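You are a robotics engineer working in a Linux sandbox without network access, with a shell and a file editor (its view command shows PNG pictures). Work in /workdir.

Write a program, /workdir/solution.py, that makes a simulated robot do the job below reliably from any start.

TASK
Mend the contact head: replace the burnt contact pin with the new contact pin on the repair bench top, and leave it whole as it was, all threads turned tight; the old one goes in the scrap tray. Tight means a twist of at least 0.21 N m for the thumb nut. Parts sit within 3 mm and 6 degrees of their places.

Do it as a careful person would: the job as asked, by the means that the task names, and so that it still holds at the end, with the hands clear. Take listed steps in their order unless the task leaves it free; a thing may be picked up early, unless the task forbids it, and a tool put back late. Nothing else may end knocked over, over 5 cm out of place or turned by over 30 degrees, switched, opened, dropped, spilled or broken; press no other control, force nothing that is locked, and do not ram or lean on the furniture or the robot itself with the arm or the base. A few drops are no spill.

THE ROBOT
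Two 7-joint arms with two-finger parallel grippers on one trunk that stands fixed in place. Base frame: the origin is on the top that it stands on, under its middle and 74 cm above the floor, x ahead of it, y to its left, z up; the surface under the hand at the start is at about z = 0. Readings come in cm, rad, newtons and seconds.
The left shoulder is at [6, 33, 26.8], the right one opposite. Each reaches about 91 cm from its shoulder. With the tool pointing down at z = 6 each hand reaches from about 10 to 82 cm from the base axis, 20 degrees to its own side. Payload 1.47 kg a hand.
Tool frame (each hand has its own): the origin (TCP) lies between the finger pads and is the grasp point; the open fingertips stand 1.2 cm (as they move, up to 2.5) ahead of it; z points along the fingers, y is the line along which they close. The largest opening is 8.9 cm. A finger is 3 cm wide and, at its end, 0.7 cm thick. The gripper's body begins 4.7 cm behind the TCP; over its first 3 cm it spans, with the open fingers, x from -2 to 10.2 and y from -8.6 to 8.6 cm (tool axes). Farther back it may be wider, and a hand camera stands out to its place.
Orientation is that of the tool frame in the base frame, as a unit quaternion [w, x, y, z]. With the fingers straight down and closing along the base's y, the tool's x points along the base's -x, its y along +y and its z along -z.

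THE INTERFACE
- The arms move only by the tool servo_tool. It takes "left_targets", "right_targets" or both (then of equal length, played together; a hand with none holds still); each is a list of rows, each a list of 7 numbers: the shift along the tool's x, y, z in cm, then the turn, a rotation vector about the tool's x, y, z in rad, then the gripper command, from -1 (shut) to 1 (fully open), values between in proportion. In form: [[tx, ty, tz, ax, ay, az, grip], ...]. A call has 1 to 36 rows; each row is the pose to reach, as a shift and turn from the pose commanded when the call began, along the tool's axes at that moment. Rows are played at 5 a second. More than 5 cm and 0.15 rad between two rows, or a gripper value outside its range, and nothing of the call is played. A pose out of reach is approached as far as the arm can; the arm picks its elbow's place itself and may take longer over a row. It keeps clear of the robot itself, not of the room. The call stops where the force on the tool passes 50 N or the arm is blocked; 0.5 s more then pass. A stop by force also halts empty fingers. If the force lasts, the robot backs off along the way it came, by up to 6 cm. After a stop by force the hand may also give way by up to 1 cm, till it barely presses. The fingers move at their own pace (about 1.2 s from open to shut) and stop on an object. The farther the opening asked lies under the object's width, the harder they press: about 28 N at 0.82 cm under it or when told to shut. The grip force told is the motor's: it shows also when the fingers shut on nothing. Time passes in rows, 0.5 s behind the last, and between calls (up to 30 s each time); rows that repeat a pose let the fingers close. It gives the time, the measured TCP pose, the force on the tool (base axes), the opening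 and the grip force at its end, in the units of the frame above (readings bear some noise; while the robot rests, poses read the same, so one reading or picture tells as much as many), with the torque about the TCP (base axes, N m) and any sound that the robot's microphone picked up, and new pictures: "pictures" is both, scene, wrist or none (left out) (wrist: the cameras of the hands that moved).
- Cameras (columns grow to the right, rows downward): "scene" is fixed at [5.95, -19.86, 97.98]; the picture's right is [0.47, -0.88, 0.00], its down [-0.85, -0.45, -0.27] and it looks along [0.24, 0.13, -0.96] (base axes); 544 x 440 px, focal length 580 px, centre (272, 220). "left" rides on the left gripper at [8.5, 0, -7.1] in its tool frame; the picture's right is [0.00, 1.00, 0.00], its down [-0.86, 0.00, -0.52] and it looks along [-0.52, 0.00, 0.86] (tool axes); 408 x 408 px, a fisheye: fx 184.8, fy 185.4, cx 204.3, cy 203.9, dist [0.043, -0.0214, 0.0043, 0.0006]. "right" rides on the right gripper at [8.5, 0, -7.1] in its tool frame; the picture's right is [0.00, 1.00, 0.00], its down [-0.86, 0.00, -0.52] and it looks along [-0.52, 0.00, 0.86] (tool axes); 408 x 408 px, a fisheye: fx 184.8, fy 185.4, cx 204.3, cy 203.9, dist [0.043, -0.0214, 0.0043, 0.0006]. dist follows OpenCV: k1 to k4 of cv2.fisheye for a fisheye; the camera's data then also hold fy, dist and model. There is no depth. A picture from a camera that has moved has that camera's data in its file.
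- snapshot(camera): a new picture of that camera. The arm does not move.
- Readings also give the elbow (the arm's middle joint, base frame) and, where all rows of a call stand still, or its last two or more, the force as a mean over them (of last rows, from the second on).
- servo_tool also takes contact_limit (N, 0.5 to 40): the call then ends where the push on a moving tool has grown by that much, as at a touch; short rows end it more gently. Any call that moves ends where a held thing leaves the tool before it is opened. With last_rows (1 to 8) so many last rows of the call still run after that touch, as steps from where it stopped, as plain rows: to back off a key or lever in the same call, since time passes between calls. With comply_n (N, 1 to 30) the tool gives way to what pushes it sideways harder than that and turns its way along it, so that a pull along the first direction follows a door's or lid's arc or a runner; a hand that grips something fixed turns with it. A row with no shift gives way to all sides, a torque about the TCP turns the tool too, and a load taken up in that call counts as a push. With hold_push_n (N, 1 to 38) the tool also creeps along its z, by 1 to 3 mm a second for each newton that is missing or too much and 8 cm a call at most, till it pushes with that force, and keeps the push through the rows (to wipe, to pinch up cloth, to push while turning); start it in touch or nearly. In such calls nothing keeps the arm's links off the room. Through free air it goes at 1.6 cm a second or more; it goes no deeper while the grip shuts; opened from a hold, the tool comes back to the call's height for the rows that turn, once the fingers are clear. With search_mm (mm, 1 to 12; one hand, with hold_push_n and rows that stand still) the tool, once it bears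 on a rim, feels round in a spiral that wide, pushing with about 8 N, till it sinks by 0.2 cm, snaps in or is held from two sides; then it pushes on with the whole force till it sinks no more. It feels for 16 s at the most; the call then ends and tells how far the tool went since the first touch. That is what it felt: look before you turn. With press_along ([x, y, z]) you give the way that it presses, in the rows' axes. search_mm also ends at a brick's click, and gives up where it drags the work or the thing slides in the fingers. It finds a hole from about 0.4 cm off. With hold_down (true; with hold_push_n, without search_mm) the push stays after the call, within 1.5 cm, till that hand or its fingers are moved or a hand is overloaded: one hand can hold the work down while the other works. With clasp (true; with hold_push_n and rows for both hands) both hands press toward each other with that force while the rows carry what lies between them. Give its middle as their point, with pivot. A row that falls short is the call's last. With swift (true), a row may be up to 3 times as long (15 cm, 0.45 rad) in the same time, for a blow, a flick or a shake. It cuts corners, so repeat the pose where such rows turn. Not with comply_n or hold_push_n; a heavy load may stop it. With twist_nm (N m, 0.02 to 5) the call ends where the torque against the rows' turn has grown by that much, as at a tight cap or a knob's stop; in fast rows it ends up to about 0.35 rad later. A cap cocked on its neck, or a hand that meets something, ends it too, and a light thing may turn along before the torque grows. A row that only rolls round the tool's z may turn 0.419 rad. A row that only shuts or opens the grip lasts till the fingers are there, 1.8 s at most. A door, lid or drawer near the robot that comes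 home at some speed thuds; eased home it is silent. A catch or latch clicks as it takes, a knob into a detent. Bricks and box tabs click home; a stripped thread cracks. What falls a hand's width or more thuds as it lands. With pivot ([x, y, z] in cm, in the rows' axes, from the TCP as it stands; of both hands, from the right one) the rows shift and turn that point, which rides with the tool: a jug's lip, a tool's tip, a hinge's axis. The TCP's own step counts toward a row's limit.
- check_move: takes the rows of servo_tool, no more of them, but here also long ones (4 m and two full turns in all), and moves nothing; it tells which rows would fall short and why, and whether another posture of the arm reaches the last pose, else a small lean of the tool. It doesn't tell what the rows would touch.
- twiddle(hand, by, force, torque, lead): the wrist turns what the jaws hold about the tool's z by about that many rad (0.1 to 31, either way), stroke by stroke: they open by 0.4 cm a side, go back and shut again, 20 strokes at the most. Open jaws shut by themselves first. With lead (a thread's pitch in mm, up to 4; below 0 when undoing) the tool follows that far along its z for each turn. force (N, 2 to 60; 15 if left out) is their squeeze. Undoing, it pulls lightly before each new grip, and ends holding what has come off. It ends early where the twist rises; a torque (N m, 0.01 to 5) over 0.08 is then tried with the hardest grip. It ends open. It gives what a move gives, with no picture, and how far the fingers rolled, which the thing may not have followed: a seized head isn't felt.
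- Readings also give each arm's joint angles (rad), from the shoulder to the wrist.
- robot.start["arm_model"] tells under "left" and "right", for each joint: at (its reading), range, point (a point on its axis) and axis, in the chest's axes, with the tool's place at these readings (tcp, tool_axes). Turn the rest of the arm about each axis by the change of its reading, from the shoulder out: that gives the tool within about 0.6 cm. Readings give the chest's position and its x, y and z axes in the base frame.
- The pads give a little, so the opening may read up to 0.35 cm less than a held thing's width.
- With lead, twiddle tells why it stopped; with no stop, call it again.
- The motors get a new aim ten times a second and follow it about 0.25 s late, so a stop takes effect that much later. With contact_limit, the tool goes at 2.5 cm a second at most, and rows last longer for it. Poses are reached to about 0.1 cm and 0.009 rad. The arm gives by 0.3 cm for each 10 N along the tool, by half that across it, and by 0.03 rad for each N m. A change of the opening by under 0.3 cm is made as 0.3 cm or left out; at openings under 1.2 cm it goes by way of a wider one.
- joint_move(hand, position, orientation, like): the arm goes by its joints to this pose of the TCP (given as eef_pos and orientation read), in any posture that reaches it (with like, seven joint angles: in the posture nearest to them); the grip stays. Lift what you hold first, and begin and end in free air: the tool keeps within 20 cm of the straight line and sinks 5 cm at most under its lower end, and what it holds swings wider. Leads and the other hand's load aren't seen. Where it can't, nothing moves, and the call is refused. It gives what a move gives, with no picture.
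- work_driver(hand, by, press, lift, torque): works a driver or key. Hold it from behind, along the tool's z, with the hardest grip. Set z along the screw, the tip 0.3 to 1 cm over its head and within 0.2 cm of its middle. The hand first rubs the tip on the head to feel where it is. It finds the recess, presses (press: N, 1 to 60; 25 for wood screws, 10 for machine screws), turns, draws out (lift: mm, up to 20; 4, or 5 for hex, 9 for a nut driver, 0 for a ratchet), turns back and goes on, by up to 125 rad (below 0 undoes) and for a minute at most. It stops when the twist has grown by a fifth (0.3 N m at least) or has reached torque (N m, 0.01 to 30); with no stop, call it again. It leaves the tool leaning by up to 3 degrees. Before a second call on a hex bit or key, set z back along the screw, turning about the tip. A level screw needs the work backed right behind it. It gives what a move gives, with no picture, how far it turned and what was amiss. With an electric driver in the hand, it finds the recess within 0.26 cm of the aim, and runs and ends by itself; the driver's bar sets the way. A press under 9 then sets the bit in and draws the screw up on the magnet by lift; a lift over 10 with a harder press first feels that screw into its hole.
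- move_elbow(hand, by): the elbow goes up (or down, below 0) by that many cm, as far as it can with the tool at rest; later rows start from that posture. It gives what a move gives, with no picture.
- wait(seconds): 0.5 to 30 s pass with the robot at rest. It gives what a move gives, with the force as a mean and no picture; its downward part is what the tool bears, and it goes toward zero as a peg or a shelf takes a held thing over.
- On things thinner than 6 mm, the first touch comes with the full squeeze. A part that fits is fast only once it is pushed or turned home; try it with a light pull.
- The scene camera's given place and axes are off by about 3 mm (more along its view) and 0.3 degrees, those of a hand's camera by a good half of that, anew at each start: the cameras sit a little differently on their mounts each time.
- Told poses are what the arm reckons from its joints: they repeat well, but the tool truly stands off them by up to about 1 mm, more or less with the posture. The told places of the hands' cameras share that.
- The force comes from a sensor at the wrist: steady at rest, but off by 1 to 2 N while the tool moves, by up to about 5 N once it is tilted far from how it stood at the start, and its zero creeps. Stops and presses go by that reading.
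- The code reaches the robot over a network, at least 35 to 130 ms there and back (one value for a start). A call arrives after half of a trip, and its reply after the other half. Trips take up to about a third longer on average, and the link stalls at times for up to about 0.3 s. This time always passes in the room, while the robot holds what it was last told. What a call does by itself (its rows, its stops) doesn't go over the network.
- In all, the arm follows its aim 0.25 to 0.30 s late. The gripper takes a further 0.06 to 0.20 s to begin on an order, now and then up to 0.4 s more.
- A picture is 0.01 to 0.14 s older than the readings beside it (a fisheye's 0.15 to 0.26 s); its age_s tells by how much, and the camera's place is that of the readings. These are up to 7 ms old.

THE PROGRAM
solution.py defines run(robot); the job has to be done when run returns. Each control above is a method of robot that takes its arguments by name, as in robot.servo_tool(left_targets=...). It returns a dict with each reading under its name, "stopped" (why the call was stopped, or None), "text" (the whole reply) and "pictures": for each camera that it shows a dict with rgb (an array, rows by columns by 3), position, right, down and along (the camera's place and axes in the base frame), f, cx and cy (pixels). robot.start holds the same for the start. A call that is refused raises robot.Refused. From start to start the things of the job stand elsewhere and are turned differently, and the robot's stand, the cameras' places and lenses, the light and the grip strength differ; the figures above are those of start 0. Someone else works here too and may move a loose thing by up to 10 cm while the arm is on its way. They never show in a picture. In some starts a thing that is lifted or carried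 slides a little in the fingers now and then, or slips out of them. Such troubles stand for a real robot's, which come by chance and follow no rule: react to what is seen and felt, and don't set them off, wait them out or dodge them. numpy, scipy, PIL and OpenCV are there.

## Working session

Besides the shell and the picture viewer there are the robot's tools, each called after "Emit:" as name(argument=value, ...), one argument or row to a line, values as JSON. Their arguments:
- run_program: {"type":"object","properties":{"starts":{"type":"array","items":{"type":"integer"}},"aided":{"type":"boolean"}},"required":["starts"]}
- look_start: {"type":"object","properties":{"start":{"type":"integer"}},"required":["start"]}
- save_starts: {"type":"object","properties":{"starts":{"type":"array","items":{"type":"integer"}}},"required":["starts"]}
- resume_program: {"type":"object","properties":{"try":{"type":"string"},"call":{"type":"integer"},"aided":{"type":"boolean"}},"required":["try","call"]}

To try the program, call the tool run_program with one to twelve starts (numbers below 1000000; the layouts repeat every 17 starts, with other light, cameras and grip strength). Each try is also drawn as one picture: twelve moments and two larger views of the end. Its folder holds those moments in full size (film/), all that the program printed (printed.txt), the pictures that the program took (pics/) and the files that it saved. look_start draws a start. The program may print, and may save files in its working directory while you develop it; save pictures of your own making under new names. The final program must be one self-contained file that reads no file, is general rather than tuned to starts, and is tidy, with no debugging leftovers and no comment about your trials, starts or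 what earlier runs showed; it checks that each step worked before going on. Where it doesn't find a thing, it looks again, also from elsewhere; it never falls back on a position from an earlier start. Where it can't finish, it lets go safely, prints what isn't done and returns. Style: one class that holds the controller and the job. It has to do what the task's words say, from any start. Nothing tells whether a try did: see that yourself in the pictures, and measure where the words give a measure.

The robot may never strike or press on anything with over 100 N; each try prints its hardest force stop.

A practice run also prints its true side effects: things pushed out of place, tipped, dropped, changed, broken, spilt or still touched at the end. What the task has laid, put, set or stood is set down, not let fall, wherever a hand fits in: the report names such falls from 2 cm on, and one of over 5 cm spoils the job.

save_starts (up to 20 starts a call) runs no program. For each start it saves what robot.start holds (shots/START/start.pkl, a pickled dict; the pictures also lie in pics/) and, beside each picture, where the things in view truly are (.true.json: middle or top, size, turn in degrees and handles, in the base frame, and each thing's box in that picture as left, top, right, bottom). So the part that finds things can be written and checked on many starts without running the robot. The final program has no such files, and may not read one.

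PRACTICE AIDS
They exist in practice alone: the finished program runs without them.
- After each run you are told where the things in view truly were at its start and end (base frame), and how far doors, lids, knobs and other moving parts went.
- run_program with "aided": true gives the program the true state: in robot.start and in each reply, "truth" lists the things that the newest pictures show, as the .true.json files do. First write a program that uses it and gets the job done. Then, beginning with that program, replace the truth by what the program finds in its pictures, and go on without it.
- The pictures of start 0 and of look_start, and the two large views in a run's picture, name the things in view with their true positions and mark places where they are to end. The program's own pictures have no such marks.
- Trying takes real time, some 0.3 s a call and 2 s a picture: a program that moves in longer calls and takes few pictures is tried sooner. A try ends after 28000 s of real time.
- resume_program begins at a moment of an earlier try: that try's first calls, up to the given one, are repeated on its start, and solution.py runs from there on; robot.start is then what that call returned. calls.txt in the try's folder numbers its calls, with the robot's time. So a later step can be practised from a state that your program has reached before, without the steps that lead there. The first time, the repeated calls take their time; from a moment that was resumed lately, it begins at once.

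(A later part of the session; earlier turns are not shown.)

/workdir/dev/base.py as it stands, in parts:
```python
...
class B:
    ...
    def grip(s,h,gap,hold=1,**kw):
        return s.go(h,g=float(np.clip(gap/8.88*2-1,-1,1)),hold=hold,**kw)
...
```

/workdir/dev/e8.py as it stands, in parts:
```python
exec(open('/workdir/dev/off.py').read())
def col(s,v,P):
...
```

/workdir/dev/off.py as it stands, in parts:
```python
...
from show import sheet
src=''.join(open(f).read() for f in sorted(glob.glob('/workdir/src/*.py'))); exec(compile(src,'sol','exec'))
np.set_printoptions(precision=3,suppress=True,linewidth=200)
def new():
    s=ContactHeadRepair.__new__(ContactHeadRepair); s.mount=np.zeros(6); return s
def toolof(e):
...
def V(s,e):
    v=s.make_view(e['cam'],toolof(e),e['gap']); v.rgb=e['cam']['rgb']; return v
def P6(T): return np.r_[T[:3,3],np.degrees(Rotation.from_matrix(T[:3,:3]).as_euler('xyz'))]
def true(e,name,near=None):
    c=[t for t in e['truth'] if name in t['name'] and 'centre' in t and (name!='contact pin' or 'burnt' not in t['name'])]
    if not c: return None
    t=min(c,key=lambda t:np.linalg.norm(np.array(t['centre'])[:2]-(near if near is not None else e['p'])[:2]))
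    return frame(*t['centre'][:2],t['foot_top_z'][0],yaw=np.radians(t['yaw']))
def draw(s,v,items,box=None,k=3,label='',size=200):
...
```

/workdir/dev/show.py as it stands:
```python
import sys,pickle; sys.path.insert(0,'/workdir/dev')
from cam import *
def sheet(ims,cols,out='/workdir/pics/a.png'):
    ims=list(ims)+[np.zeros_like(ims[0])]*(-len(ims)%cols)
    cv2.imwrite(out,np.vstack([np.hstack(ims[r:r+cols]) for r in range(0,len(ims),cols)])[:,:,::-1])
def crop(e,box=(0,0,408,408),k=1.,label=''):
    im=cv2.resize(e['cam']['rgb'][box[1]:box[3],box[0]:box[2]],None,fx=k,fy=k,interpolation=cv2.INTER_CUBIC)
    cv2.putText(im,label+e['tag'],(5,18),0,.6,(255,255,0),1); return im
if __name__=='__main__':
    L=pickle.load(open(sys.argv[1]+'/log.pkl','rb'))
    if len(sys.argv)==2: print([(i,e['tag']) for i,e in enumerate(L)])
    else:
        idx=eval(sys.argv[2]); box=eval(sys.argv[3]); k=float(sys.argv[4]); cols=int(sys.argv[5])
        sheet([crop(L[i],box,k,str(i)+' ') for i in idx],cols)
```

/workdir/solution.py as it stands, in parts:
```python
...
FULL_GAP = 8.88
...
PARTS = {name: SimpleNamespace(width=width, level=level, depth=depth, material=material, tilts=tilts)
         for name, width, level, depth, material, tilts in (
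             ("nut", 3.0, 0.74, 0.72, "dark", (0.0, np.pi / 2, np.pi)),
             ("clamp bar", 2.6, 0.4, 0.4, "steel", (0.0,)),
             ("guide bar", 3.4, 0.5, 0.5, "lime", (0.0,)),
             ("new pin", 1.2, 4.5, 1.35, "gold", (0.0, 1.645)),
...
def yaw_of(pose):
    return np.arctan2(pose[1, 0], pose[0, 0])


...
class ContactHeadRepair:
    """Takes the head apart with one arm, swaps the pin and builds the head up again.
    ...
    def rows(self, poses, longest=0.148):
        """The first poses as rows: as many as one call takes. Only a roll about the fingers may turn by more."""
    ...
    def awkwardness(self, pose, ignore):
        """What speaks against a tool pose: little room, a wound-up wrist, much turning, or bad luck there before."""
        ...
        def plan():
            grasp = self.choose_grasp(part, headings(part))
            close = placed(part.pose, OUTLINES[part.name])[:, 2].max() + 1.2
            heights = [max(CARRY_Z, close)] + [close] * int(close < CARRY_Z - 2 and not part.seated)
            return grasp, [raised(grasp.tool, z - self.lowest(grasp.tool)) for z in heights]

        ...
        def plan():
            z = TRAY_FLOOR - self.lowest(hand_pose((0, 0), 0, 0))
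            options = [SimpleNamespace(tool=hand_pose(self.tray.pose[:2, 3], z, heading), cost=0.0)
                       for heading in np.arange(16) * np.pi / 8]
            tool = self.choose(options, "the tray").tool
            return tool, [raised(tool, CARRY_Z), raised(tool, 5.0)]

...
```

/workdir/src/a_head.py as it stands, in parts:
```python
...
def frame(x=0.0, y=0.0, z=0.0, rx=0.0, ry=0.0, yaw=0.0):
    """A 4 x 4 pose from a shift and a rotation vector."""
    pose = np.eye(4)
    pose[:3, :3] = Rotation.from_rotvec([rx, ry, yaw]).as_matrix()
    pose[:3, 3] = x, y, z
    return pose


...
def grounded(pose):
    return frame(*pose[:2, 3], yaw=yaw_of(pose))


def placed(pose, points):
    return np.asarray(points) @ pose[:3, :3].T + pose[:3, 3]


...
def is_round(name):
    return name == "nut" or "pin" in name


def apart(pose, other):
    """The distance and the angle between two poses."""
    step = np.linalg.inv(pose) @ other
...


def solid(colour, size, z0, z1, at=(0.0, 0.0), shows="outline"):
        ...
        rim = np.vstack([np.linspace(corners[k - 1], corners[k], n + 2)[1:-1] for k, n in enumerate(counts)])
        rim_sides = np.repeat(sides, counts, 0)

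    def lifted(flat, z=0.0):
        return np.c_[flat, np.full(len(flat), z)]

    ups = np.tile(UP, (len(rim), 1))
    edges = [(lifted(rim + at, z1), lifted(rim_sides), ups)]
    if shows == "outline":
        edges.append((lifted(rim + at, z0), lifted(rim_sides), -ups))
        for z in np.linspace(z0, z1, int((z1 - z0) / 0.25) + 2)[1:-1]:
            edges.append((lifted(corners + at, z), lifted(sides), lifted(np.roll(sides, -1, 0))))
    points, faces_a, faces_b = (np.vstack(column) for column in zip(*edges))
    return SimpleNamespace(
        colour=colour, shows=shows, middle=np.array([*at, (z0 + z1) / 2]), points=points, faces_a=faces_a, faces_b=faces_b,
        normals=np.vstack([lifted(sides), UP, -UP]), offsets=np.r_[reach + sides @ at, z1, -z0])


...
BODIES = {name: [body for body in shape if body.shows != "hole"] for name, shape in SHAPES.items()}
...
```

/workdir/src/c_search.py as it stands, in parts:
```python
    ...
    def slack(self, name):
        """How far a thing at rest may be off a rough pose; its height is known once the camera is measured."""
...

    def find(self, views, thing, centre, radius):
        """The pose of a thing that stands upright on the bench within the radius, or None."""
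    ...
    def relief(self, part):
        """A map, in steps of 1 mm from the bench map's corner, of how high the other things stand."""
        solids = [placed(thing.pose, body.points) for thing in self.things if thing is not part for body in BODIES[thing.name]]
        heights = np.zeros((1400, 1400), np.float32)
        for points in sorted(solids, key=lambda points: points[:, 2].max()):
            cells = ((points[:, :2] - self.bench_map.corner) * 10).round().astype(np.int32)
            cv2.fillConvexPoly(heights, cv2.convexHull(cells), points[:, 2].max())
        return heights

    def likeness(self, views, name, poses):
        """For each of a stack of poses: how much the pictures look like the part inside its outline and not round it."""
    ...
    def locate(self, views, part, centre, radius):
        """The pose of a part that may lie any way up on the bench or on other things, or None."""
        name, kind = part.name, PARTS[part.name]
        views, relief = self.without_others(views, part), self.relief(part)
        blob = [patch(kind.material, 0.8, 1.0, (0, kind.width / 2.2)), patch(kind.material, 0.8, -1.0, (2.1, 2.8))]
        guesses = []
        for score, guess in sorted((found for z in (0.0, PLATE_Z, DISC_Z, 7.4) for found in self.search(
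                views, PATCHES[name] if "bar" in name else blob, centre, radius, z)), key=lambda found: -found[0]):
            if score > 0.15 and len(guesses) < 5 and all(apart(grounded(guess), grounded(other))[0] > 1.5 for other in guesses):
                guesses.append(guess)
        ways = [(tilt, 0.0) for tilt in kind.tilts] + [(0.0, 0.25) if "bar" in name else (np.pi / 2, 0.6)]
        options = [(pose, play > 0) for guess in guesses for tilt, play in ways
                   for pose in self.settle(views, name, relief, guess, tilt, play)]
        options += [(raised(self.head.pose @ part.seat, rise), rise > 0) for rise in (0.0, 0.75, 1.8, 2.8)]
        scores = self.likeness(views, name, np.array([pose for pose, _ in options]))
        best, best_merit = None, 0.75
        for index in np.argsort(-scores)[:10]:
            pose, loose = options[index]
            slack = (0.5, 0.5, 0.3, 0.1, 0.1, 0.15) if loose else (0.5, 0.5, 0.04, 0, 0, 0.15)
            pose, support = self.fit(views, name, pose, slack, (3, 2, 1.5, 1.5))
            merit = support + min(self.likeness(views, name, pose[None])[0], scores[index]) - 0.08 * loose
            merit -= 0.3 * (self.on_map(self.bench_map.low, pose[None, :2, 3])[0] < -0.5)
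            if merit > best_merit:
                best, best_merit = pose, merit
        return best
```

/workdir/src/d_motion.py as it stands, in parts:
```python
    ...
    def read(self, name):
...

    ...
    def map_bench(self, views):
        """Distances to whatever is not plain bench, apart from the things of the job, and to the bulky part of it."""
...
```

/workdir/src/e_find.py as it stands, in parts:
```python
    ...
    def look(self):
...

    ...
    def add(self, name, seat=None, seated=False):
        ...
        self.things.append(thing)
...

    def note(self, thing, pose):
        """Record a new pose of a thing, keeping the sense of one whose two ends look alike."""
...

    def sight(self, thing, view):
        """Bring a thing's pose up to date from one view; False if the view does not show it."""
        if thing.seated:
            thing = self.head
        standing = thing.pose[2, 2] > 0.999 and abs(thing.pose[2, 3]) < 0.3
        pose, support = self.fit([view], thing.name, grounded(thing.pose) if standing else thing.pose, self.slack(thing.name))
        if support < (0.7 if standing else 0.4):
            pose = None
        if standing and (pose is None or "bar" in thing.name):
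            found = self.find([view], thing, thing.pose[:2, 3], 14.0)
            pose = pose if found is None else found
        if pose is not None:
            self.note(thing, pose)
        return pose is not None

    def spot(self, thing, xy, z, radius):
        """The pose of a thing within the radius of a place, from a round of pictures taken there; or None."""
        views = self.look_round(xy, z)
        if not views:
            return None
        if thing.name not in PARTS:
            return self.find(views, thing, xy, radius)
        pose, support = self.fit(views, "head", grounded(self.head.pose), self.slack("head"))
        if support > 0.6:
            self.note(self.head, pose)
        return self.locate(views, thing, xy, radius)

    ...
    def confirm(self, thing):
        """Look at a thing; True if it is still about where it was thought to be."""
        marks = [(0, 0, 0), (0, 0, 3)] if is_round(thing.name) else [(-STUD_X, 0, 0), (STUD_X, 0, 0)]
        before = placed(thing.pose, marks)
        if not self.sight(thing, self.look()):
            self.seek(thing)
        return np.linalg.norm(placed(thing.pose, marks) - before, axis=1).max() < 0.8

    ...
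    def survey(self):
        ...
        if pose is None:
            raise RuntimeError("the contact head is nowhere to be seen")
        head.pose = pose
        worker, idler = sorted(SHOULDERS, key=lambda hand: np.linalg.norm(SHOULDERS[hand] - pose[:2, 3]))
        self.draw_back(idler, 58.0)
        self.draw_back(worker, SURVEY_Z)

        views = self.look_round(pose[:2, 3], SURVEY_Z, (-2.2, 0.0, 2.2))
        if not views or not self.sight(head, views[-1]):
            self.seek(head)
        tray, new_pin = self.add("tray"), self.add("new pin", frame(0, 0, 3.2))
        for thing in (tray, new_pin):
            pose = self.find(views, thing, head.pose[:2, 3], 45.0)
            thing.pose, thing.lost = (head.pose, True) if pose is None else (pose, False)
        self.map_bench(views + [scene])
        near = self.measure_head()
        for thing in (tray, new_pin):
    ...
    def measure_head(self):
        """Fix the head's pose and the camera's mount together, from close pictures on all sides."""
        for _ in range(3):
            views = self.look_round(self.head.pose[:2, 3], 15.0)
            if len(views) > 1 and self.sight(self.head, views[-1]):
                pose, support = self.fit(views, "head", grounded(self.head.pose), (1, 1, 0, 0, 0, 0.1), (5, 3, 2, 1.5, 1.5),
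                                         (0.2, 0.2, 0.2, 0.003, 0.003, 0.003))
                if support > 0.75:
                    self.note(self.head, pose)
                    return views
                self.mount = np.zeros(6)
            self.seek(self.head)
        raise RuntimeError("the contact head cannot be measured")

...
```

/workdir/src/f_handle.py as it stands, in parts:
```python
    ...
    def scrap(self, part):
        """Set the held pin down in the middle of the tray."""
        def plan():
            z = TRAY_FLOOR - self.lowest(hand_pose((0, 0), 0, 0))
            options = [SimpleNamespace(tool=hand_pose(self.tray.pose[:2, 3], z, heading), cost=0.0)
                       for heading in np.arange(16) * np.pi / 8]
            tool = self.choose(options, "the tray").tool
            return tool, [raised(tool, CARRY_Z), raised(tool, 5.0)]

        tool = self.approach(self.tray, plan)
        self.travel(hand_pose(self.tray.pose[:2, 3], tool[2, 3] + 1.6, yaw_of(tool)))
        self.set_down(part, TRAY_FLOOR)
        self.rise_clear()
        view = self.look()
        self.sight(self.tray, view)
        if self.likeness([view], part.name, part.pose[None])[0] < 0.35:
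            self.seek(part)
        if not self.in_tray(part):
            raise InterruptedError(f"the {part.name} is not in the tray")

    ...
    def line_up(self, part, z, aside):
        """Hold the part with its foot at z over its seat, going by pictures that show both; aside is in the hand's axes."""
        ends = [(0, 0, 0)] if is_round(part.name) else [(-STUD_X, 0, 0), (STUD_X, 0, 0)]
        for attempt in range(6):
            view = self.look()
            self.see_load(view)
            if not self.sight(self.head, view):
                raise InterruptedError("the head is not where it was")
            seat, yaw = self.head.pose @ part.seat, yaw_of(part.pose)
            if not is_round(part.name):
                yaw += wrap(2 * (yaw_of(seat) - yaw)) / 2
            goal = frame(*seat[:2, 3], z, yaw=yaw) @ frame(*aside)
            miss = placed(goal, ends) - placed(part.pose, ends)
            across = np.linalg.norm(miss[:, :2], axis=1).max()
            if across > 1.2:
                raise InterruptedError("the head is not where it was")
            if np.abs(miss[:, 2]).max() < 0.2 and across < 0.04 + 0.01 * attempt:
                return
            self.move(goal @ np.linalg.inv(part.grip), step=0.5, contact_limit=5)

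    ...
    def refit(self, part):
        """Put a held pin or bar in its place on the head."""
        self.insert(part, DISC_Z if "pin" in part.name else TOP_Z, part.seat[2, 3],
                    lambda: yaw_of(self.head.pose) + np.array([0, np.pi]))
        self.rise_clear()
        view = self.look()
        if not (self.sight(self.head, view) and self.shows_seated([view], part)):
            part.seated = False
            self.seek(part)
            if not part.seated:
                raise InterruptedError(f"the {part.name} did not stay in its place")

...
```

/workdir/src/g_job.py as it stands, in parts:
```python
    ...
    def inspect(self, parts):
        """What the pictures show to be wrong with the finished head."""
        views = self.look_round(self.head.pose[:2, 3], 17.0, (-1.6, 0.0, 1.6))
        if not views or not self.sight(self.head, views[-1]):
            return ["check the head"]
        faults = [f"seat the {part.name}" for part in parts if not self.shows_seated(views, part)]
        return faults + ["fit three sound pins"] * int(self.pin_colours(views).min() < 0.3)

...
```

```bash
cd /workdir && wc -l src/* && python3 - <<'E'
p='dev/off.py'; s=open(p).read()
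s=s.replace("s.mount=np.zeros(6); return s","s.mount=np.zeros(6); s.tints={}; s.things=[]; s.tray=s.head=s.bench_map=s.held=None; s.hand='right'; s.mishaps=[]; return s")
s+='''
def load(d):
    L=pickle.load(open('/workdir/runs/'+d+'/log.pkl','rb')); s=new()
    for e in L[:3]: V(s,e)
    return s,L
def state(s,L,i):
    "restore the things as the program knew them at picture i"
    e=L[i]; s.mount=e['mount']; s.things=[]; s.hand='right'
    for x in e['things']:
        t=s.add(x[0],seated=x[2]); t.pose=x[1]
        if len(x)>3: t.seat=x[3]
    s.head,s.tray=s.things[:2]
def remap(s,L):
    state(s,L,7); s.map_bench([V(s,e) for e in L[:7]])
'''
open(p,'w').write(s)
E
cat > dev/f1.py <<'E'
exec(open('/workdir/dev/off.py').read())
s,L=load('019_start13'); print([(i,e['tag'],e['p'][2]) for i,e in enumerate(L) if i>33][:10])
remap(s,L); state(s,L,38)
part=[t for t in s.things if t.name=='guide bar'][0]; part.seat=frame(0,0,5.6)
i0=[i for i,e in enumerate(L) if 'seek' in e['tag']][0]
views=[V(s,e) for e in L[i0:i0+3]]
t=time.time(); P=s.locate(views,part,np.array(L[i0]['p'][:2]),18); print(time.time()-t,P6(P),[x for x in L[i0]['truth'] if 'guide' in x['name']])
s,L=load('015_start0'); print(L[0].keys()); print([(i,e['tag'],e['p'][2]) for i,e in enumerate(L) if i>55][:10])
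E
python3 dev/f1.py
```

```text
  226 src/a_head.py
  199 src/b_vision.py
  144 src/c_search.py
  220 src/d_motion.py
  168 src/e_find.py
  262 src/f_handle.py
  159 src/g_job.py
 1378 total
[(34, 'reach_round/look', 4.69), (35, 'draw_off/look', 4.63), (36, 'recover/look', 14.74), (37, 'seek/look', 18.01), (38, 'seek/look', 18.02), (39, 'seek/look', 18.02), (40, 'reach_round/look', 13.41), (41, 'reach_round/look', 4.65), (42, 'reach_round/look', 13.41), (43, 'reach_round/look', 4.64)]
2.046823024749756 [ 18.194  -5.624   0.038  -8.023  -0.276 140.086] [{'name': 'guide bar', 'centre': [18.2, -5.8, 0.5], 'size': [18.4, 3.4, 1.0], 'yaw': -40.0, 'tilt': 0, 'foot_top_z': [0.0, 1.0]}]
dict_keys(['tag', 'cam', 'truth', 'hand', 'p', 'q', 'gap', 'mount', 'call', 'held', 'grip', 'things'])
[(56, 'draw_off/look', 4.61), (57, 'recover/look', 14.68), (58, 'seek/look', 17.99), (59, 'seek/look', 18.01), (60, 'seek/look', 17.97), (61, 'reach_round/look', 13.47), (62, 'reach_round/look', 5.17), (63, 'seek/look', 18.0), (64, 'seek/look', 18.01), (65, 'seek/look', 17.98)]
```

```bash
cd /workdir && cat >> dev/off.py <<'E'
def chatty(s):
    f=s.fit
    def fit(views,name,pose,slack,*a):
        r=f(views,name,pose,slack,*a)
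        if name!='head': print('   ',P6(pose).round(1),'->',P6(r[0]).round(2),'loose' if slack[3] else 'level','sup %.2f like %.2f %.2f'%(r[1],*s.likeness(views,name,np.array([pose,r[0]]))))
        return r
    s.fit=fit
E
cat > dev/f1.py <<'E'
exec(open('/workdir/dev/off.py').read())
s,L=load('019_start13'); chatty(s)
remap(s,L); state(s,L,38)
part=[t for t in s.things if t.name=='guide bar'][0]; part.seat=frame(0,0,5.6)
views=[V(s,e) for e in L[37:40]]
t=time.time(); P=s.locate(views,part,np.array(L[37]['p'][:2]),18); print(time.time()-t,P6(P))
ims=[draw(s,v,[('guide bar',true(L[37],'guide'))],k=2.4) for v in views]
s,L=load('015_start0'); chatty(s); remap(s,L); state(s,L,58)
part=[t for t in s.things if t.name=='nut' and not t.seated][0]; part.seat=frame(7.6,0,7.4)
views=[V(s,e) for e in L[58:61]]
t=time.time(); P=s.locate(views,part,np.array(L[58]['p'][:2]),18); print(time.time()-t,P6(P),[x for x in L[58]['truth'] if 'nut' in x['name']])
ims+=[draw(s,v,[('nut',P)],k=6,size=80) for v in views]
sheet(ims,3)
E
python3 dev/f1.py
```

```text
    [ 18.3  -5.7   1.  -16.4  -0.8 139.5] -> [ 18.19  -5.62   0.04  -8.02  -0.28 140.09] loose sup 0.80 like 0.79 0.84
    [ 18.1  -5.7   1.5   0.    0.  140.2] -> [ 18.1   -5.75   1.41   0.     0.   140.04] level sup 0.37 like 0.68 0.67
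    [ 21.1  -8.    0.9  -3.1  -4.4 140.4] -> [ 21.16  -8.11   0.1   -8.1   -0.1  140.1 ] loose sup 0.49 like 0.57 0.56
    [ 16.   -3.8   1.3  -5.5  -1.4 140.7] -> [ 16.05  -3.84   0.12  -6.56  -0.39 140.08] loose sup 0.53 like 0.55 0.60
    [ 20.1  -7.2   1.5   0.    0.  140.7] -> [ 19.92  -7.28   1.43   0.     0.   139.9 ] level sup 0.27 like 0.53 0.52
    [ 16.   -3.9   1.5   0.    0.  140.2] -> [ 15.82  -3.82   1.43   0.     0.   140.25] level sup 0.26 like 0.51 0.51
    [20.8 14.   8.4  0.   0.  89.9] -> [20.69 14.09  7.85  8.07 -1.84 89.33] loose sup 0.27 like 0.02 0.02
    [20.8 14.   7.4  0.   0.  89.9] -> [20.71 14.03  7.4  -0.36  0.14 89.8 ] loose sup 0.21 like 0.01 0.01
    [20.8 14.   5.6  0.   0.  89.9] -> [20.76 13.92  5.61  0.    0.   89.73] level sup 0.16 like -0.01 -0.01
    [20.8 14.   6.3  0.   0.  89.9] -> [20.64 14.13  6.21  7.26 -0.24 89.84] loose sup 0.18 like -0.04 -0.04
2.1648716926574707 [ 18.194  -5.624   0.038  -8.023  -0.276 140.086]
    [ 34.9 -34.3   1.5 180.    0.   33.1] -> [ 34.97 -34.33   1.47 180.     0.    34.65] level sup 1.00 like 0.93 0.93
    [ 34.9 -34.3   1.5 180.   -2.7  47. ] -> [  34.95  -34.36    1.51 -179.65   -2.97   47.75] loose sup 1.00 like 0.92 0.92
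    [  35.   -34.3    1.5  180.    -2.7 -133. ] -> [  34.99  -34.32    1.5   179.34   -0.87 -128.38] loose sup 1.00 like 0.92 0.92
    [ 35.  -34.2   0.    0.    0.  -85.3] -> [ 34.97 -34.33  -0.03   0.     0.   -85.69] level sup 0.70 like 0.86 0.84
    [ 45.4 -24.7   1.5 180.    0.   -6.3] -> [ 45.23 -24.61   1.47 180.     0.    -5.51] level sup 0.31 like 0.50 0.49
    [  45.4  -24.7    1.5 -180.     0.  -149.9] -> [  45.23  -24.61    1.47 -180.      0.   -149.11] level sup 0.30 like 0.49 0.48
    [ 34.2 -33.6   1.5  26.4  90.    0. ] -> [ 34.32 -33.5    1.49  25.44  90.     0.  ] level sup 0.38 like 0.49 0.46
    [  45.3  -24.8    1.6 -180.     4.5 -101.2] -> [  45.22  -24.7     1.45 -179.27    5.28 -101.09] loose sup 0.31 like 0.49 0.49
    [ 45.1 -24.8   1.8 180.   14.3 179.9] -> [ 44.88 -24.91   1.96 179.41  15.1  179.39] loose sup 0.30 like 0.48 0.44
    [ 45.2 -24.8   0.    0.    0.    5.3] -> [ 45.02 -24.9    0.     0.     0.     5.34] level sup 0.24 like 0.48 0.43
1.228013515472412 [ 34.974 -34.327   1.475 180.      0.     34.646] [{'name': 'thumb nut', 'centre': [13.3, -6.4, 0.8], 'size': [3.0, 3.0, 1.5], 'yaw': -83.0, 'tilt': 0, 'foot_top_z': [0.0, 1.5]}, {'name': 'thumb nut', 'centre': [34.8, -34.4, 0.8], 'size': [3.0, 3.0, 1.5], 'yaw': -179.0, 'tilt': 180, 'foot_top_z': [0.0, 1.5]}]sol:563: UserWarning: Gimbal lock detected. Setting third angle to zero since it is not possible to uniquely determine all angles.
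```

View /workdir/pics/a.png

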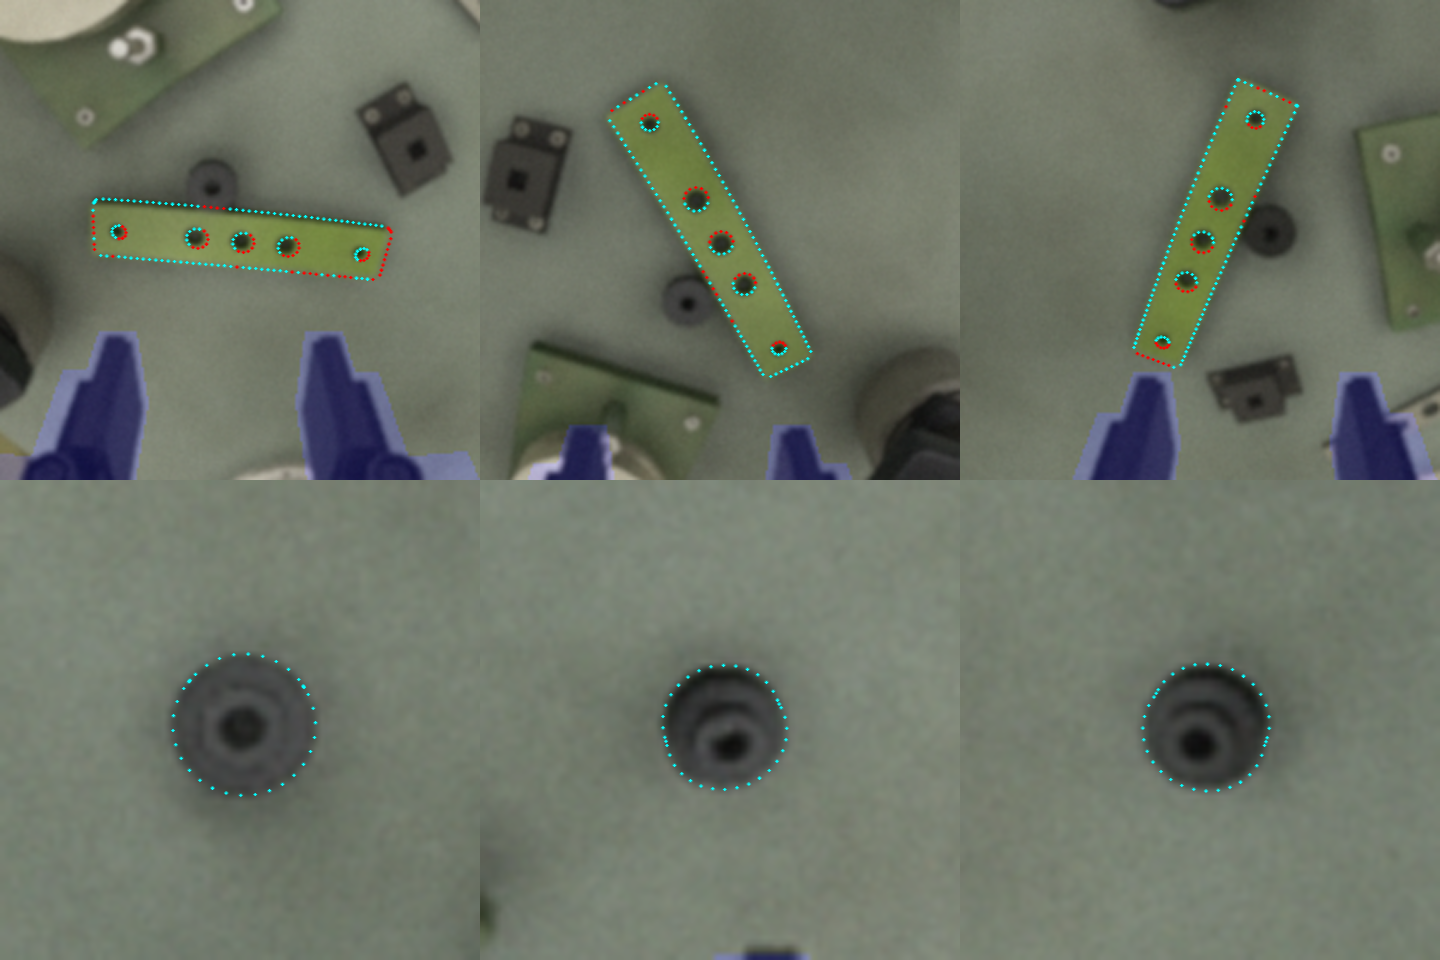

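```bash
cd /workdir && cat > dev/ed.py <<'E'
import glob
def rep(a,b):
    hits=[(f,open(f).read()) for f in glob.glob('/workdir/src/*.py')]
    hits=[(f,s) for f,s in hits if a in s]
    assert len(hits)==1 and hits[0][1].count(a)==1,([(f,s.count(a)) for f,s in hits],a)
    open(hits[0][0],'w').write(hits[0][1].replace(a,b))
E
python3 - <<'E'
exec(open('/workdir/dev/ed.py').read())
rep('''    if shows == "outline":
        edges.append((lifted(rim + at, z0), lifted(rim_sides), -ups))
''','''    if shows in ("outline", "hole"):
        edges.append((lifted(rim + at, z0), lifted(rim_sides), -ups))
    if shows == "outline":
''')
rep('''of how high the other things stand."""
        solids = [placed(thing.pose, body.points) for thing in self.things if thing is not part for body in BODIES[thing.name]]
''','''of how high the things stand that can bear a part."""
        solids = [placed(thing.pose, body.points) for thing in self.things for body in BODIES[thing.name]
                  if thing is not part and (thing.seated or not is_round(thing.name))]
''')
rep('''- 0.08 * loose''','''- 0.1 * loose''')
rep('''    def sight(self, thing, view):
        """Bring a thing's pose up to date from one view; False if the view does not show it."""''','''    def sight(self, thing, views):
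        """Bring a thing's pose up to date; False if the views do not show it."""''')
rep('''self.fit([view], thing.name, grounded(thing.pose) if''','''self.fit(views, thing.name, grounded(thing.pose) if''')
rep('''self.find([view], thing, thing.pose[:2, 3], 14.0)''','''self.find(views, thing, thing.pose[:2, 3], 14.0)''')
rep('''        pose, support = self.fit(views, "head", grounded(self.head.pose), self.slack("head"))
        if support > 0.6:
            self.note(self.head, pose)
''','''        for other in self.things:
            if other is not thing and not other.seated and np.linalg.norm(other.pose[:2, 3] - xy) < 18:
                self.sight(other, views)
''')
rep('''self.sight(thing, self.look())''','''self.sight(thing, [self.look()])''')
rep('''self.sight(head, views[-1])''','''self.sight(head, views)''')
rep('''len(views) > 1 and self.sight(self.head, views[-1])''','''len(views) > 1 and self.sight(self.head, views[-1:])''')
rep('''not views or not self.sight(self.head, views[-1])''','''not views or not self.sight(self.head, views)''')
rep('''self.sight(self.tray, view)''','''self.sight(self.tray, [view])''')
rep('''if not self.sight(self.head, view):''','''if not self.sight(self.head, [view]):''')
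rep('''if not (self.sight(self.head, view) and''','''if not (self.sight(self.head, [view]) and''')
E
python3 dev/f1.py 2>/dev/null | awk 'NR<4 || (NR>10 && NR<17)' | cut -c1-150
cat > dev/f2.py <<'E'
exec(open('/workdir/dev/off.py').read())
import warnings; warnings.simplefilter('ignore')
for d in sorted(glob.glob('/workdir/runs/019_*')):
    s,L=load(d.split('/')[-1]); out=[]
    for i,e in enumerate(L):
        if e['tag'] in('refit/look','screw_on/look'):
            state(s,L,i); v=V(s,e); k=len(out)
            name=['new pin','guide bar','clamp bar','nut','nut'][k]
            part=[t for t in s.things if t.name==name and t.seated][-1]
            P=part.pose
            if name=='new pin': P=[t for t in L[7]['things'] if t[0]=='burnt pin'][0][1]
            if name=='nut': P=min([s.head.pose@frame(x,0,7.4) for x in(-7.6,7.6)],key=lambda T:np.linalg.norm(T[:2,3]-e['p'][:2]))
            if 'bar' in name: P=s.head.pose@frame(0,0,5.6+(k==2))
            p,sup=s.fit([v],name,P,(0.2,0.2,0.1,0,0,0.02),(3,2,1.5))
            out.append('%s %.2f/%.2f/L%.2f'%(name[:5],sup,apart(p,P)[0],s.likeness([v],name,P[None])[0]))
    print(d[-7:],*out)
E
python3 dev/f2.py
```

```text
    [ 18.2  -5.8   0.3   4.6  -1.2 139.1] -> [ 18.12  -5.73  -0.07   2.62  -0.54 140.05] loose sup 0.84 like 0.93 0.87
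    [ 18.2  -5.8   0.    0.    0.  139.6] -> [ 18.12  -5.71  -0.03   0.     0.   140.09] level sup 0.84 like 0.89 0.88
    [ 16.   -4.    0.3   2.3  -1.7 139.6] -> [ 16.02  -3.99  -0.05   3.4   -0.48 140.09] loose sup 0.52 like 0.66 0.63
1.967560052871704 [ 18.12   -5.705  -0.03    0.      0.    140.089]
    [ 34.9 -34.3   1.5 180.    0.   33.1] -> [ 34.98 -34.33   1.47 180.     0.    34.62] level sup 1.00 like 0.93 0.92
    [ 34.9 -34.3   1.5 180.   -2.7  47. ] -> [  34.98  -34.34    1.49 -179.02   -0.8    48.79] loose sup 1.00 like 0.92 0.92
    [  35.   -34.3    1.5  180.    -2.7 -133. ] -> [  34.99  -34.34    1.49  179.14    0.12 -131.96] loose sup 1.00 like 0.92 0.92
    [ 35.  -34.2   0.    0.    0.  -85.3] -> [ 34.97 -34.33  -0.03   0.     0.   -85.69] level sup 0.70 like 0.86 0.84
    [ 45.4 -24.7   1.5 180.    0.   -6.3] -> [ 45.22 -24.6    1.47 180.     0.    -5.29] level sup 0.25 like 0.50 0.48
_start1 new p 0.58/0.16/L0.69 guide 0.85/0.05/L0.77 clamp 0.92/0.08/L0.78 nut 0.69/0.13/L0.86 nut 0.65/0.09/L0.74
start10 new p 0.76/0.07/L0.57 guide 0.86/0.12/L0.76 clamp 0.87/0.06/L0.82 nut 0.62/0.11/L0.84 nut 0.62/0.06/L0.76
start11
start12
start13 new p 0.63/0.08/L0.68
_start3 new p 0.63/0.05/L0.70 guide 0.87/0.03/L0.81 clamp 0.91/0.04/L0.62 nut 0.54/0.07/L0.67 nut 0.69/0.10/L0.76
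_start4
_start5 new p 0.66/0.17/L0.68 guide 0.85/0.05/L0.82
_start6 new p 0.84/0.09/L0.58 guide 0.89/0.09/L0.76 clamp 0.93/0.07/L0.87 nut 0.58/0.04/L0.73 nut 0.62/0.10/L0.74
_start7 new p 0.62/0.13/L0.68 guide 0.87/0.09/L0.78 clamp 0.90/0.08/L0.38 nut 0.46/0.08/L0.77 nut 0.65/0.07/L0.72
_start8 new p 0.67/0.06/L0.70 guide 0.84/0.03/L0.81 clamp 0.93/0.06/L0.71 nut 0.62/0.14/L0.72 nut 0.69/0.05/L0.75
_start9 new p 0.84/0.05/L0.53 guide 0.82/0.07/L0.83 clamp 0.92/0.06/L0.81 nut 0.69/0.08/L0.81 nut 0.58/0.08/L0.75
```

```bash
cd /workdir && cat > dev/tail.py <<'E'


# ---- development logging
import pickle, traceback, re, time as _time
DROPS=__DROPS__
def _p6(T):
    import warnings; warnings.simplefilter('ignore')
    return '[%.2f %.2f %.2f|yaw %.1f tilt %.1f]'%(*T[:3,3],np.degrees(yaw_of(T)),np.degrees(np.arccos(np.clip(T[2,2],-1,1))))
class _Spy:
    def __init__(s,robot):
        s._r=robot; s.start=robot.start; s.Refused=robot.Refused; s.f=open('trace.txt','w'); s.log=[]; s.job=None; s.n=0; s.last=robot.start; s.tag=[]; s.seen={}
        s.rng=np.random.default_rng(int(np.asarray(robot.start['pictures']['scene']['rgb']).sum())+DROPS[2] if DROPS else 0)
        s.plan={int(k):s.rng.uniform(*DROPS[3]) for k in s.rng.choice(DROPS[0],DROPS[1],replace=False)} if DROPS else {}
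        s.step=-1; s.checks=0; s.w('plan',s.plan)
    def w(s,*a): s.f.write('  '*len(s.tag)+' '.join(map(str,a))+'\n'); s.f.flush()
    def sabotage(s,kw):
        j=s.job
        if not(j.held and s.step in s.plan): return None
        key=j.hand+'_targets'; rows=kw[key]; last=np.zeros(3)
        for i,r in enumerate(rows):
            s.plan[s.step]-=np.linalg.norm(np.array(r[:3])-last); last=np.array(r[:3])
            if s.plan[s.step]<0:
                del s.plan[s.step]; g=2*(PARTS[j.held.name].width+1.0)/FULL_GAP-1
                new=rows[:i]+[[*r[:6],g] for r in rows[i:i+4]]
                o=dict(s._r.servo_tool(**{key:new})); s.w('   INJECTED DROP',j.held.name); print('injected drop',j.held.name,'step',s.step,o[j.hand+'_eef_pos'])
                o['stopped']='the held thing left the tool'; return o
    def __getattr__(s,name):
        def call(**kw):
            o=s.sabotage(kw) if name=='servo_tool' else None
            if o is None: o=getattr(s._r,name)(**kw)
            s.n+=1; h=s.job.hand
            if name=='snapshot':
                t=o.get('truth',[]); t=t['things'] if isinstance(t,dict) else t; l=s.last; j=s.job
                s.log.append(dict(tag='/'.join(s.tag[-2:]),cam=o['pictures'][kw['camera']],truth=t,hand=h,p=l[h+'_eef_pos'],q=l[h+'_orientation'],gap=l[h+'_finger_gap'],mount=j.mount.copy(),call=s.n,held=j.held and j.held.name,grip=j.held and j.held.grip,things=[(x.name,x.pose,x.seated,x.seat) for x in j.things]))
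                s.w('#%d PIC %d'%(s.n,len(s.log)-1))
                for x in t:
                    if 'centre' in x:
                        k=(x['name'],); v=(x['centre'],x['yaw'] if 'bar' in x['name'] or 'body' in x['name'] or 'nut' in x['name'] else 0,x['tilt'])
                        old=s.seen.setdefault(k,[])
                        if not any(np.abs(np.array(v[0])-u[0]).max()<.15 and abs(v[1]-u[1])<1.5 and abs(v[2]-u[2])<1.5 for u in old[-4:]):
                            old.append(v); s.w('   TRUE',x['name'],*v,x['foot_top_z'])
            elif name=='check_move':
                s.checks+=1
                if 'every row' not in o['text']: s.w('#%d'%s.n,name,re.sub(r'row \d+(, \d+)* \(','(',o.get('text',''))[26:170])
            elif h+'_eef_pos' in o:
                s.last=o
                if name!='wait' or s.tag[-1:]!=['look']:
                    s.w('#%d %.0f'%(s.n,o['clock']),name[:5],len(kw.get(h+'_targets',[])),o[h+'_eef_pos'],'F',o[h+'_ft_force'],'Tz',o[h+'_wrist_torque'][2],'gap',o[h+'_finger_gap'],o[h+'_grasp_force'],'J7 %.2f'%o[h+'_joint angles'][6],re.sub(r'stopped in|; the commanded.*|the force on the tool ','',o['stopped'] or ''),*[(k,v) for k,v in o.items() if not k.startswith(('left','right','chest','truth','pict','text','clock','stopped'))])
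            return o
        return call
def _wrap(spy,name,show):
    f=getattr(ContactHeadRepair,name)
    def g(self,*a,**k):
        if name=='carry': spy.step+=1
        if show: spy.w('>',name,*[x.name for x in a if isinstance(x,SimpleNamespace) and hasattr(x,'name')])
        spy.tag.append(name)
        try: r=f(self,*a,**k)
        except (InterruptedError,RuntimeError) as e:
            if not hasattr(e,'told'): e.told=1; spy.w('!!',e)
            raise
        finally: spy.tag.pop()
        if name=='fit' and not {'locate','see_load'}&set(spy.tag): spy.w('  fit',a[1],_p6(r[0]),'%.2f'%r[1],*(['mount',self.mount[:3].round(3),np.degrees(self.mount[3:]).round(2)] if len(a)>5 else []))
        if name=='locate': spy.w('  located',None if r is None else _p6(r))
        if name=='choose_grasp': spy.w('  grasp',np.round(r.style,2),'heading %.0f cost %.1f'%(np.degrees(yaw_of(r.tool)),r.cost),r.square,'awk %.1f'%self.awkwardness(r.tool,(a[0],)))
        if name=='see_load': spy.w('  grip',_p6(self.held.grip@frame(rx=np.pi)))
        if name in('pin_colours','comes_off'): spy.w('  =',name,np.round(np.asarray(r,float),3))
        if name=='stroke': spy.w('  turns %.2f'%a[0].turns)
        return r
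    setattr(ContactHeadRepair,name,g)
def run(robot):
    spy=_Spy(robot); job=spy.job=ContactHeadRepair(spy); t0=_time.time()
    for n in 'look fit locate choose_grasp see_load pin_colours stroke comes_off'.split(): _wrap(spy,n,False)
    for n in 'survey carry seek reach_round draw_off park scrap line_up insert unscrew screw_on refit inspect withdraw'.split(): _wrap(spy,n,True)
    try: job.run()
    except Exception: print(traceback.format_exc()[-900:])
    finally:
        pickle.dump(spy.log,open('log.pkl','wb')); print('calls',spy.n,'checks',spy.checks,'pics',len(spy.log),'clock',spy.last['clock'],'real',round(_time.time()-t0))
        if job.bench_map is not None: pickle.dump(vars(job.bench_map),open('map.pkl','wb'))
E
cat > build.sh <<'E'
#!/bin/sh
# ./build.sh final | ./build.sh ["(steps, count, salt, (min_cm, max_cm))"]
cd /workdir
if [ "$1" = final ]; then cat src/*.py > solution.py; else cat src/*.py dev/tail.py | sed "s/__DROPS__/${1:-None}/" > solution.py; fi
python3 -m py_compile solution.py && wc -l solution.py
E
./build.sh
```

```text
1458 solution.py
```

Emit:
run_program(
  starts=[21,28],
  aided=true,
)

```text
start 21: the program ran to its end; ended at 785 s after 464 calls; force stops 0; side effects: none; picture: runs/021_start21/film.png
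truly, at the start (base frame, cm): contact pin middle [26.6, 18.4, 6.3], turned -135.0 degrees; contact pin middle [24.6, 16.4, 6.3], turned -135.0 degrees; contact pin middle [18.8, -14.6, 3.1], turned -23.0 degrees; guide bar middle [24.6, 16.4, 6.1], turned -135.0 degrees; clamp bar middle [24.6, 16.4, 7.0], turned -135.0 degrees; thumb nut middle [30.0, 21.8, 8.1], turned -135.0 degrees; thumb nut middle [19.2, 11.0, 8.1], turned -135.0 degrees; burnt contact pin middle [22.6, 14.4, 6.3], turned -135.0 degrees; scrap tray top [47.2, 23.5, 0.4], turned -135.0 degrees; leaflet middle [54.8, 1.5, 13.3], turned -147.0 degrees; scrap tray middle [47.2, 23.5, 1.3], turned -135.0 degrees; contact head body middle [24.6, 16.4, 4.6], turned -135.0 degrees
truly, at the end (base frame, cm): contact pin middle [26.6, 18.4, 6.3], turned -135.0 degrees; contact pin middle [24.6, 16.4, 6.3], turned -135.0 degrees; contact pin middle [22.6, 14.4, 6.3], turned 22.0 degrees; guide bar middle [24.6, 16.4, 6.1], turned 45.0 degrees; clamp bar middle [24.6, 16.4, 7.0], turned -135.0 degrees; thumb nut middle [29.9, 21.8, 8.1], turned -127.0 degrees; thumb nut middle [19.2, 11.1, 8.1], turned 177.0 degrees; burnt contact pin middle [47.3, 23.4, 3.5], turned -113.0 degrees; scrap tray top [47.2, 23.5, 0.4], turned -135.0 degrees; contact head body middle [24.6, 16.4, 4.6], turned -135.0 degrees; scrap tray middle [47.2, 23.5, 1.3], turned -135.0 degrees; leaflet middle [54.8, 1.5, 13.3], turned -147.0 degrees
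the contact head is mended
calls 464 checks 59 pics 66 clock 785.4 real 820

start 28: the program ran to its end; ended at 902 s after 546 calls; force stops 0; side effects: none; picture: runs/021_start28/film.png
truly, at the start (base frame, cm): contact pin middle [17.0, -8.8, 6.3], turned -45.0 degrees; contact pin middle [18.9, -10.8, 6.3], turned -45.0 degrees; contact pin middle [29.2, -25.2, 3.1], turned -7.0 degrees; guide bar middle [18.9, -10.8, 6.1], turned -45.0 degrees; clamp bar middle [18.9, -10.8, 7.0], turned -45.0 degrees; thumb nut middle [13.6, -5.4, 8.1], turned -45.0 degrees; thumb nut middle [24.3, -16.1, 8.1], turned -45.0 degrees; burnt contact pin middle [20.9, -12.7, 6.3], turned -45.0 degrees; scrap tray top [11.9, 11.9, 0.4], turned -45.0 degrees; leaflet middle [43.6, 0.0, 13.3], turned -31.0 degrees; contact head body middle [18.9, -10.8, 4.6], turned -45.0 degrees
truly, at the end (base frame, cm): contact pin middle [17.0, -8.8, 6.3], turned -45.0 degrees; contact pin middle [19.0, -10.8, 6.3], turned -45.0 degrees; contact pin middle [21.0, -12.8, 6.3], turned 60.0 degrees; guide bar middle [19.0, -10.7, 6.1], turned 135.0 degrees; clamp bar middle [19.0, -10.8, 7.0], turned 135.0 degrees; thumb nut middle [13.6, -5.4, 8.1], turned -11.0 degrees; thumb nut middle [24.4, -16.2, 8.1], turned -70.0 degrees; burnt contact pin middle [11.9, 11.8, 3.5], turned -23.0 degrees; scrap tray top [11.9, 11.9, 0.4], turned -45.0 degrees; contact head body middle [19.0, -10.8, 4.6], turned -45.0 degrees; leaflet middle [44.5, 2.7, 13.3], turned -38.0 degrees; scrap tray middle [11.9, 11.9, 1.3], turned -45.0 degrees
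the contact head is mended
calls 546 checks 85 pics 77 clock 902.2 real 923
```

```bash
cd /workdir && grep -n "TRUE leaflet\|!!\|> seek\|> carry" runs/021_start28/trace.txt | cut -c1-140; grep -c check_move runs/021_start28/trace.txt; grep check_move runs/021_start28/trace.txt | cut -c1-170 | head -5
```

```text
20:       TRUE leaflet [43.6, 0.0, 13.3] 0 0 [0.0, 26.5]
45:> carry nut
106:> carry nut
166:> carry clamp bar
191:> carry guide bar
216:> carry burnt pin
246:    > seek burnt pin
290:> carry new pin
368:> carry guide bar
443:> carry clamp bar
489:> carry nut
564:> carry nut
570:         TRUE leaflet [44.5, 2.7, 13.3] 0 0 [0.0, 26.5]
0
```

```bash
cd /workdir && sed -n '553,582p' runs/021_start28/trace.txt | cut -c1-170; sed -n '236,262p' runs/021_start28/trace.txt | cut -c1-150;  python3 - <<'E'
exec(open('/workdir/dev/off.py').read())
s,L=load('021_start28')
print([(i,[ (x['centre'][:2],x['yaw']) for x in e['truth'] if x['name']=='leaflet']) for i,e in enumerate(L)][50:68])
E
```

```text
      #464 733 servo 16 [24.47, -16.25, 10.0] F [2.3, 0.8, 0.1] Tz 0.05 gap 3.0 27.4 J7 -1.24  row 5 (right hand): the torque grew by the amount asked
      turns -0.16
    #465 735 servo 4 [24.45, -16.19, 9.98] F [0.2, 0.1, 0.0] Tz 0.02 gap 4.11 0.1 J7 -1.93 
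      #466 738 servo 17 [24.45, -16.21, 9.96] F [-0.9, -0.9, 1.8] Tz -0.15 gap 2.97 28.1 J7 -1.65  row 5 (right hand): the torque grew by the amount asked
      turns -0.21
    #467 744 servo 29 [24.48, -16.17, 9.94] F [1.3, 0.3, 0.1] Tz 0.28 gap 2.97 28.1 J7 0.70 
    #468 746 servo 3 [24.48, -16.17, 9.93] F [0.4, -0.2, 0.0] Tz 0.02 gap 4.35 0.1 J7 0.71 
    #469 747 servo 2 [24.51, -16.22, 13.52] F [0.4, 0.1, 0.2] Tz 0.02 gap 4.35 0.0 J7 0.71 
      #471 PIC 66
         TRUE thumb nut [24.4, -16.2, 8.1] -70.0 0 [7.4, 8.9]
      fit head [19.16 -10.86 -0.00|yaw 134.9 tilt 0.0] 0.97
> carry nut
  > reach_round nut
      grasp [0. 0. 0.] heading 112 cost 0.0 True awk 0.4
    #474 765 servo 25 [21.34, 18.5, 13.4] F [0.2, -0.1, 0.3] Tz 0.02 gap 4.35 0.1 J7 -0.97 
    #475 766 servo 1 [21.29, 18.61, 13.39] F [0.1, 0.1, 0.0] Tz 0.02 gap 4.35 0.1 J7 -0.97 
      #477 PIC 67
         TRUE leaflet [44.5, 2.7, 13.3] 0 0 [0.0, 26.5]
      fit nut [21.40 18.59 -0.00|yaw -167.2 tilt 0.0] 1.00
    #478 771 servo 17 [21.33, 18.53, 5.04] F [0.0, 0.2, 0.4] Tz 0.03 gap 4.35 0.0 J7 -1.06 
      #480 PIC 68
      fit nut [21.41 18.63 -0.01|yaw -167.3 tilt 0.0] 0.96
    #481 773 servo 1 [21.43, 18.65, 4.83] F [-0.4, 0.4, 0.5] Tz 0.03 gap 4.35 0.1 J7 -1.06 
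    #482 775 servo 4 [21.37, 18.65, 3.18] F [0.3, 0.2, -0.2] Tz 0.03 gap 4.35 0.0 J7 -1.08 
    #483 776 servo 3 [21.36, 18.59, 2.59] F [0.2, 0.1, 0.5] Tz 0.03 gap 4.35 0.1 J7 -1.08 
  #484 778 servo 3 [21.36, 18.59, 2.6] F [0.0, 0.1, 0.7] Tz 0.03 gap 3.0 25.7 J7 -1.08 
  > draw_off nut
    #485 780 servo 6 [21.4, 18.55, 4.08] F [0.3, -0.1, -0.7] Tz 0.03 gap 3.0 25.7 J7 -1.06 
  > screw_on nut
    > insert nut
      #201 PIC 17
         TRUE burnt contact pin [11.9, 12.0, 8.5] 0 0 [5.3, 11.6]
      fit tray [12.10 11.75 -0.55|yaw 134.9 tilt 0.0] 0.55
    #202 373 servo 7 [12.09, 11.8, 7.72] F [-0.1, 0.0, -0.7] Tz 0.01 gap 1.2 23.1 J7 -1.31 
    #203 376 servo 16 [12.06, 11.77, 6.18] F [0.1, 0.3, 0.6] Tz 0.01 gap 1.2 22.9 J7 -1.32  row 13 (right hand): changed by as much as was asked
    #204 377 servo 3 [12.06, 11.78, 6.18] F [-0.1, 0.0, 0.3] Tz 0.01 gap 2.49 0.0 J7 -1.32 
    #205 379 servo 3 [12.02, 11.75, 13.5] F [0.4, 0.1, 0.5] Tz 0.0 gap 2.49 0.1 J7 -1.32 
      #207 PIC 18
         TRUE burnt contact pin [11.9, 11.8, 3.5] 0 0 [0.4, 6.6]
      fit tray [12.08 11.79 -0.48|yaw 134.5 tilt 0.0] 0.56
    > seek burnt pin
      #210 383 servo 10 [11.99, 11.81, 16.95] F [0.0, 0.2, -0.1] Tz 0.0 gap 2.49 0.0 J7 -2.35 
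      #211 384 servo 1 [12.0, 11.81, 16.95] F [0.0, 0.3, 0.1] Tz 0.0 gap 2.49 0.0 J7 -2.34 
        #213 PIC 19
      #216 388 servo 13 [12.04, 11.79, 16.98] F [-0.3, 0.0, 0.1] Tz 0.01 gap 2.49 0.1 J7 -0.79 
      #217 389 servo 1 [12.04, 11.77, 17.01] F [0.0, 0.1, 0.2] Tz 0.0 gap 2.49 0.0 J7 -0.80 
        #219 PIC 20
      #222 394 servo 13 [12.05, 11.79, 16.99] F [-0.1, 0.5, 0.0] Tz 0.01 gap 2.49 0.1 J7 0.80 
      #223 394 servo 1 [12.06, 11.78, 16.99] F [-0.2, 0.2, 0.1] Tz 0.01 gap 2.49 0.1 J7 0.80 
        #225 PIC 21
      #228 399 servo 13 [12.02, 11.78, 17.05] F [-0.4, 0.4, 0.1] Tz 0.01 gap 2.49 0.1 J7 2.36 
      #229 400 servo 1 [12.03, 11.78, 17.04] F [-0.2, 0.4, 0.0] Tz 0.01 gap 2.49 0.1 J7 2.35 
        #231 PIC 22
        fit tray [12.03 11.90 -0.19|yaw 134.9 tilt 0.0] 0.77
        fit nut [21.42 18.56 -0.03|yaw -166.9 tilt 0.0] 0.92
        located None
      #233 405 servo 6 [12.0, 11.72, 31.98] F [-0.1, 0.5, 0.1] Tz 0.01 gap 2.49 0.1 J7 2.34 
[(50, [([43.6, 0.0], -31.0)]), (51, [([43.6, 0.0], -31.0)]), (52, [([43.6, 0.0], -31.0)]), (53, [([43.6, 0.0], -31.0)]), (54, [([43.6, 0.0], -31.0)]), (55, [([43.6, 0.0], -31.0)]), (56, [([43.6, 0.0], -31.0)]), (57, [([43.6, 0.0], -31.0)]), (58, [([43.6, 0.0], -31.0)]), (59, [([43.6, 0.0], -31.0)]), (60, [([43.6, 0.0], -31.0)]), (61, [([43.6, 0.0], -31.0)]), (62, [([43.6, 0.0], -31.0)]), (63, [([43.6, 0.0], -31.0)]), (64, [([43.6, 0.0], -31.0)]), (65, [([43.6, 0.0], -31.0)]), (66, [([43.6, 0.0], -31.0)]), (67, [([44.5, 2.7], -38.0)])]
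```

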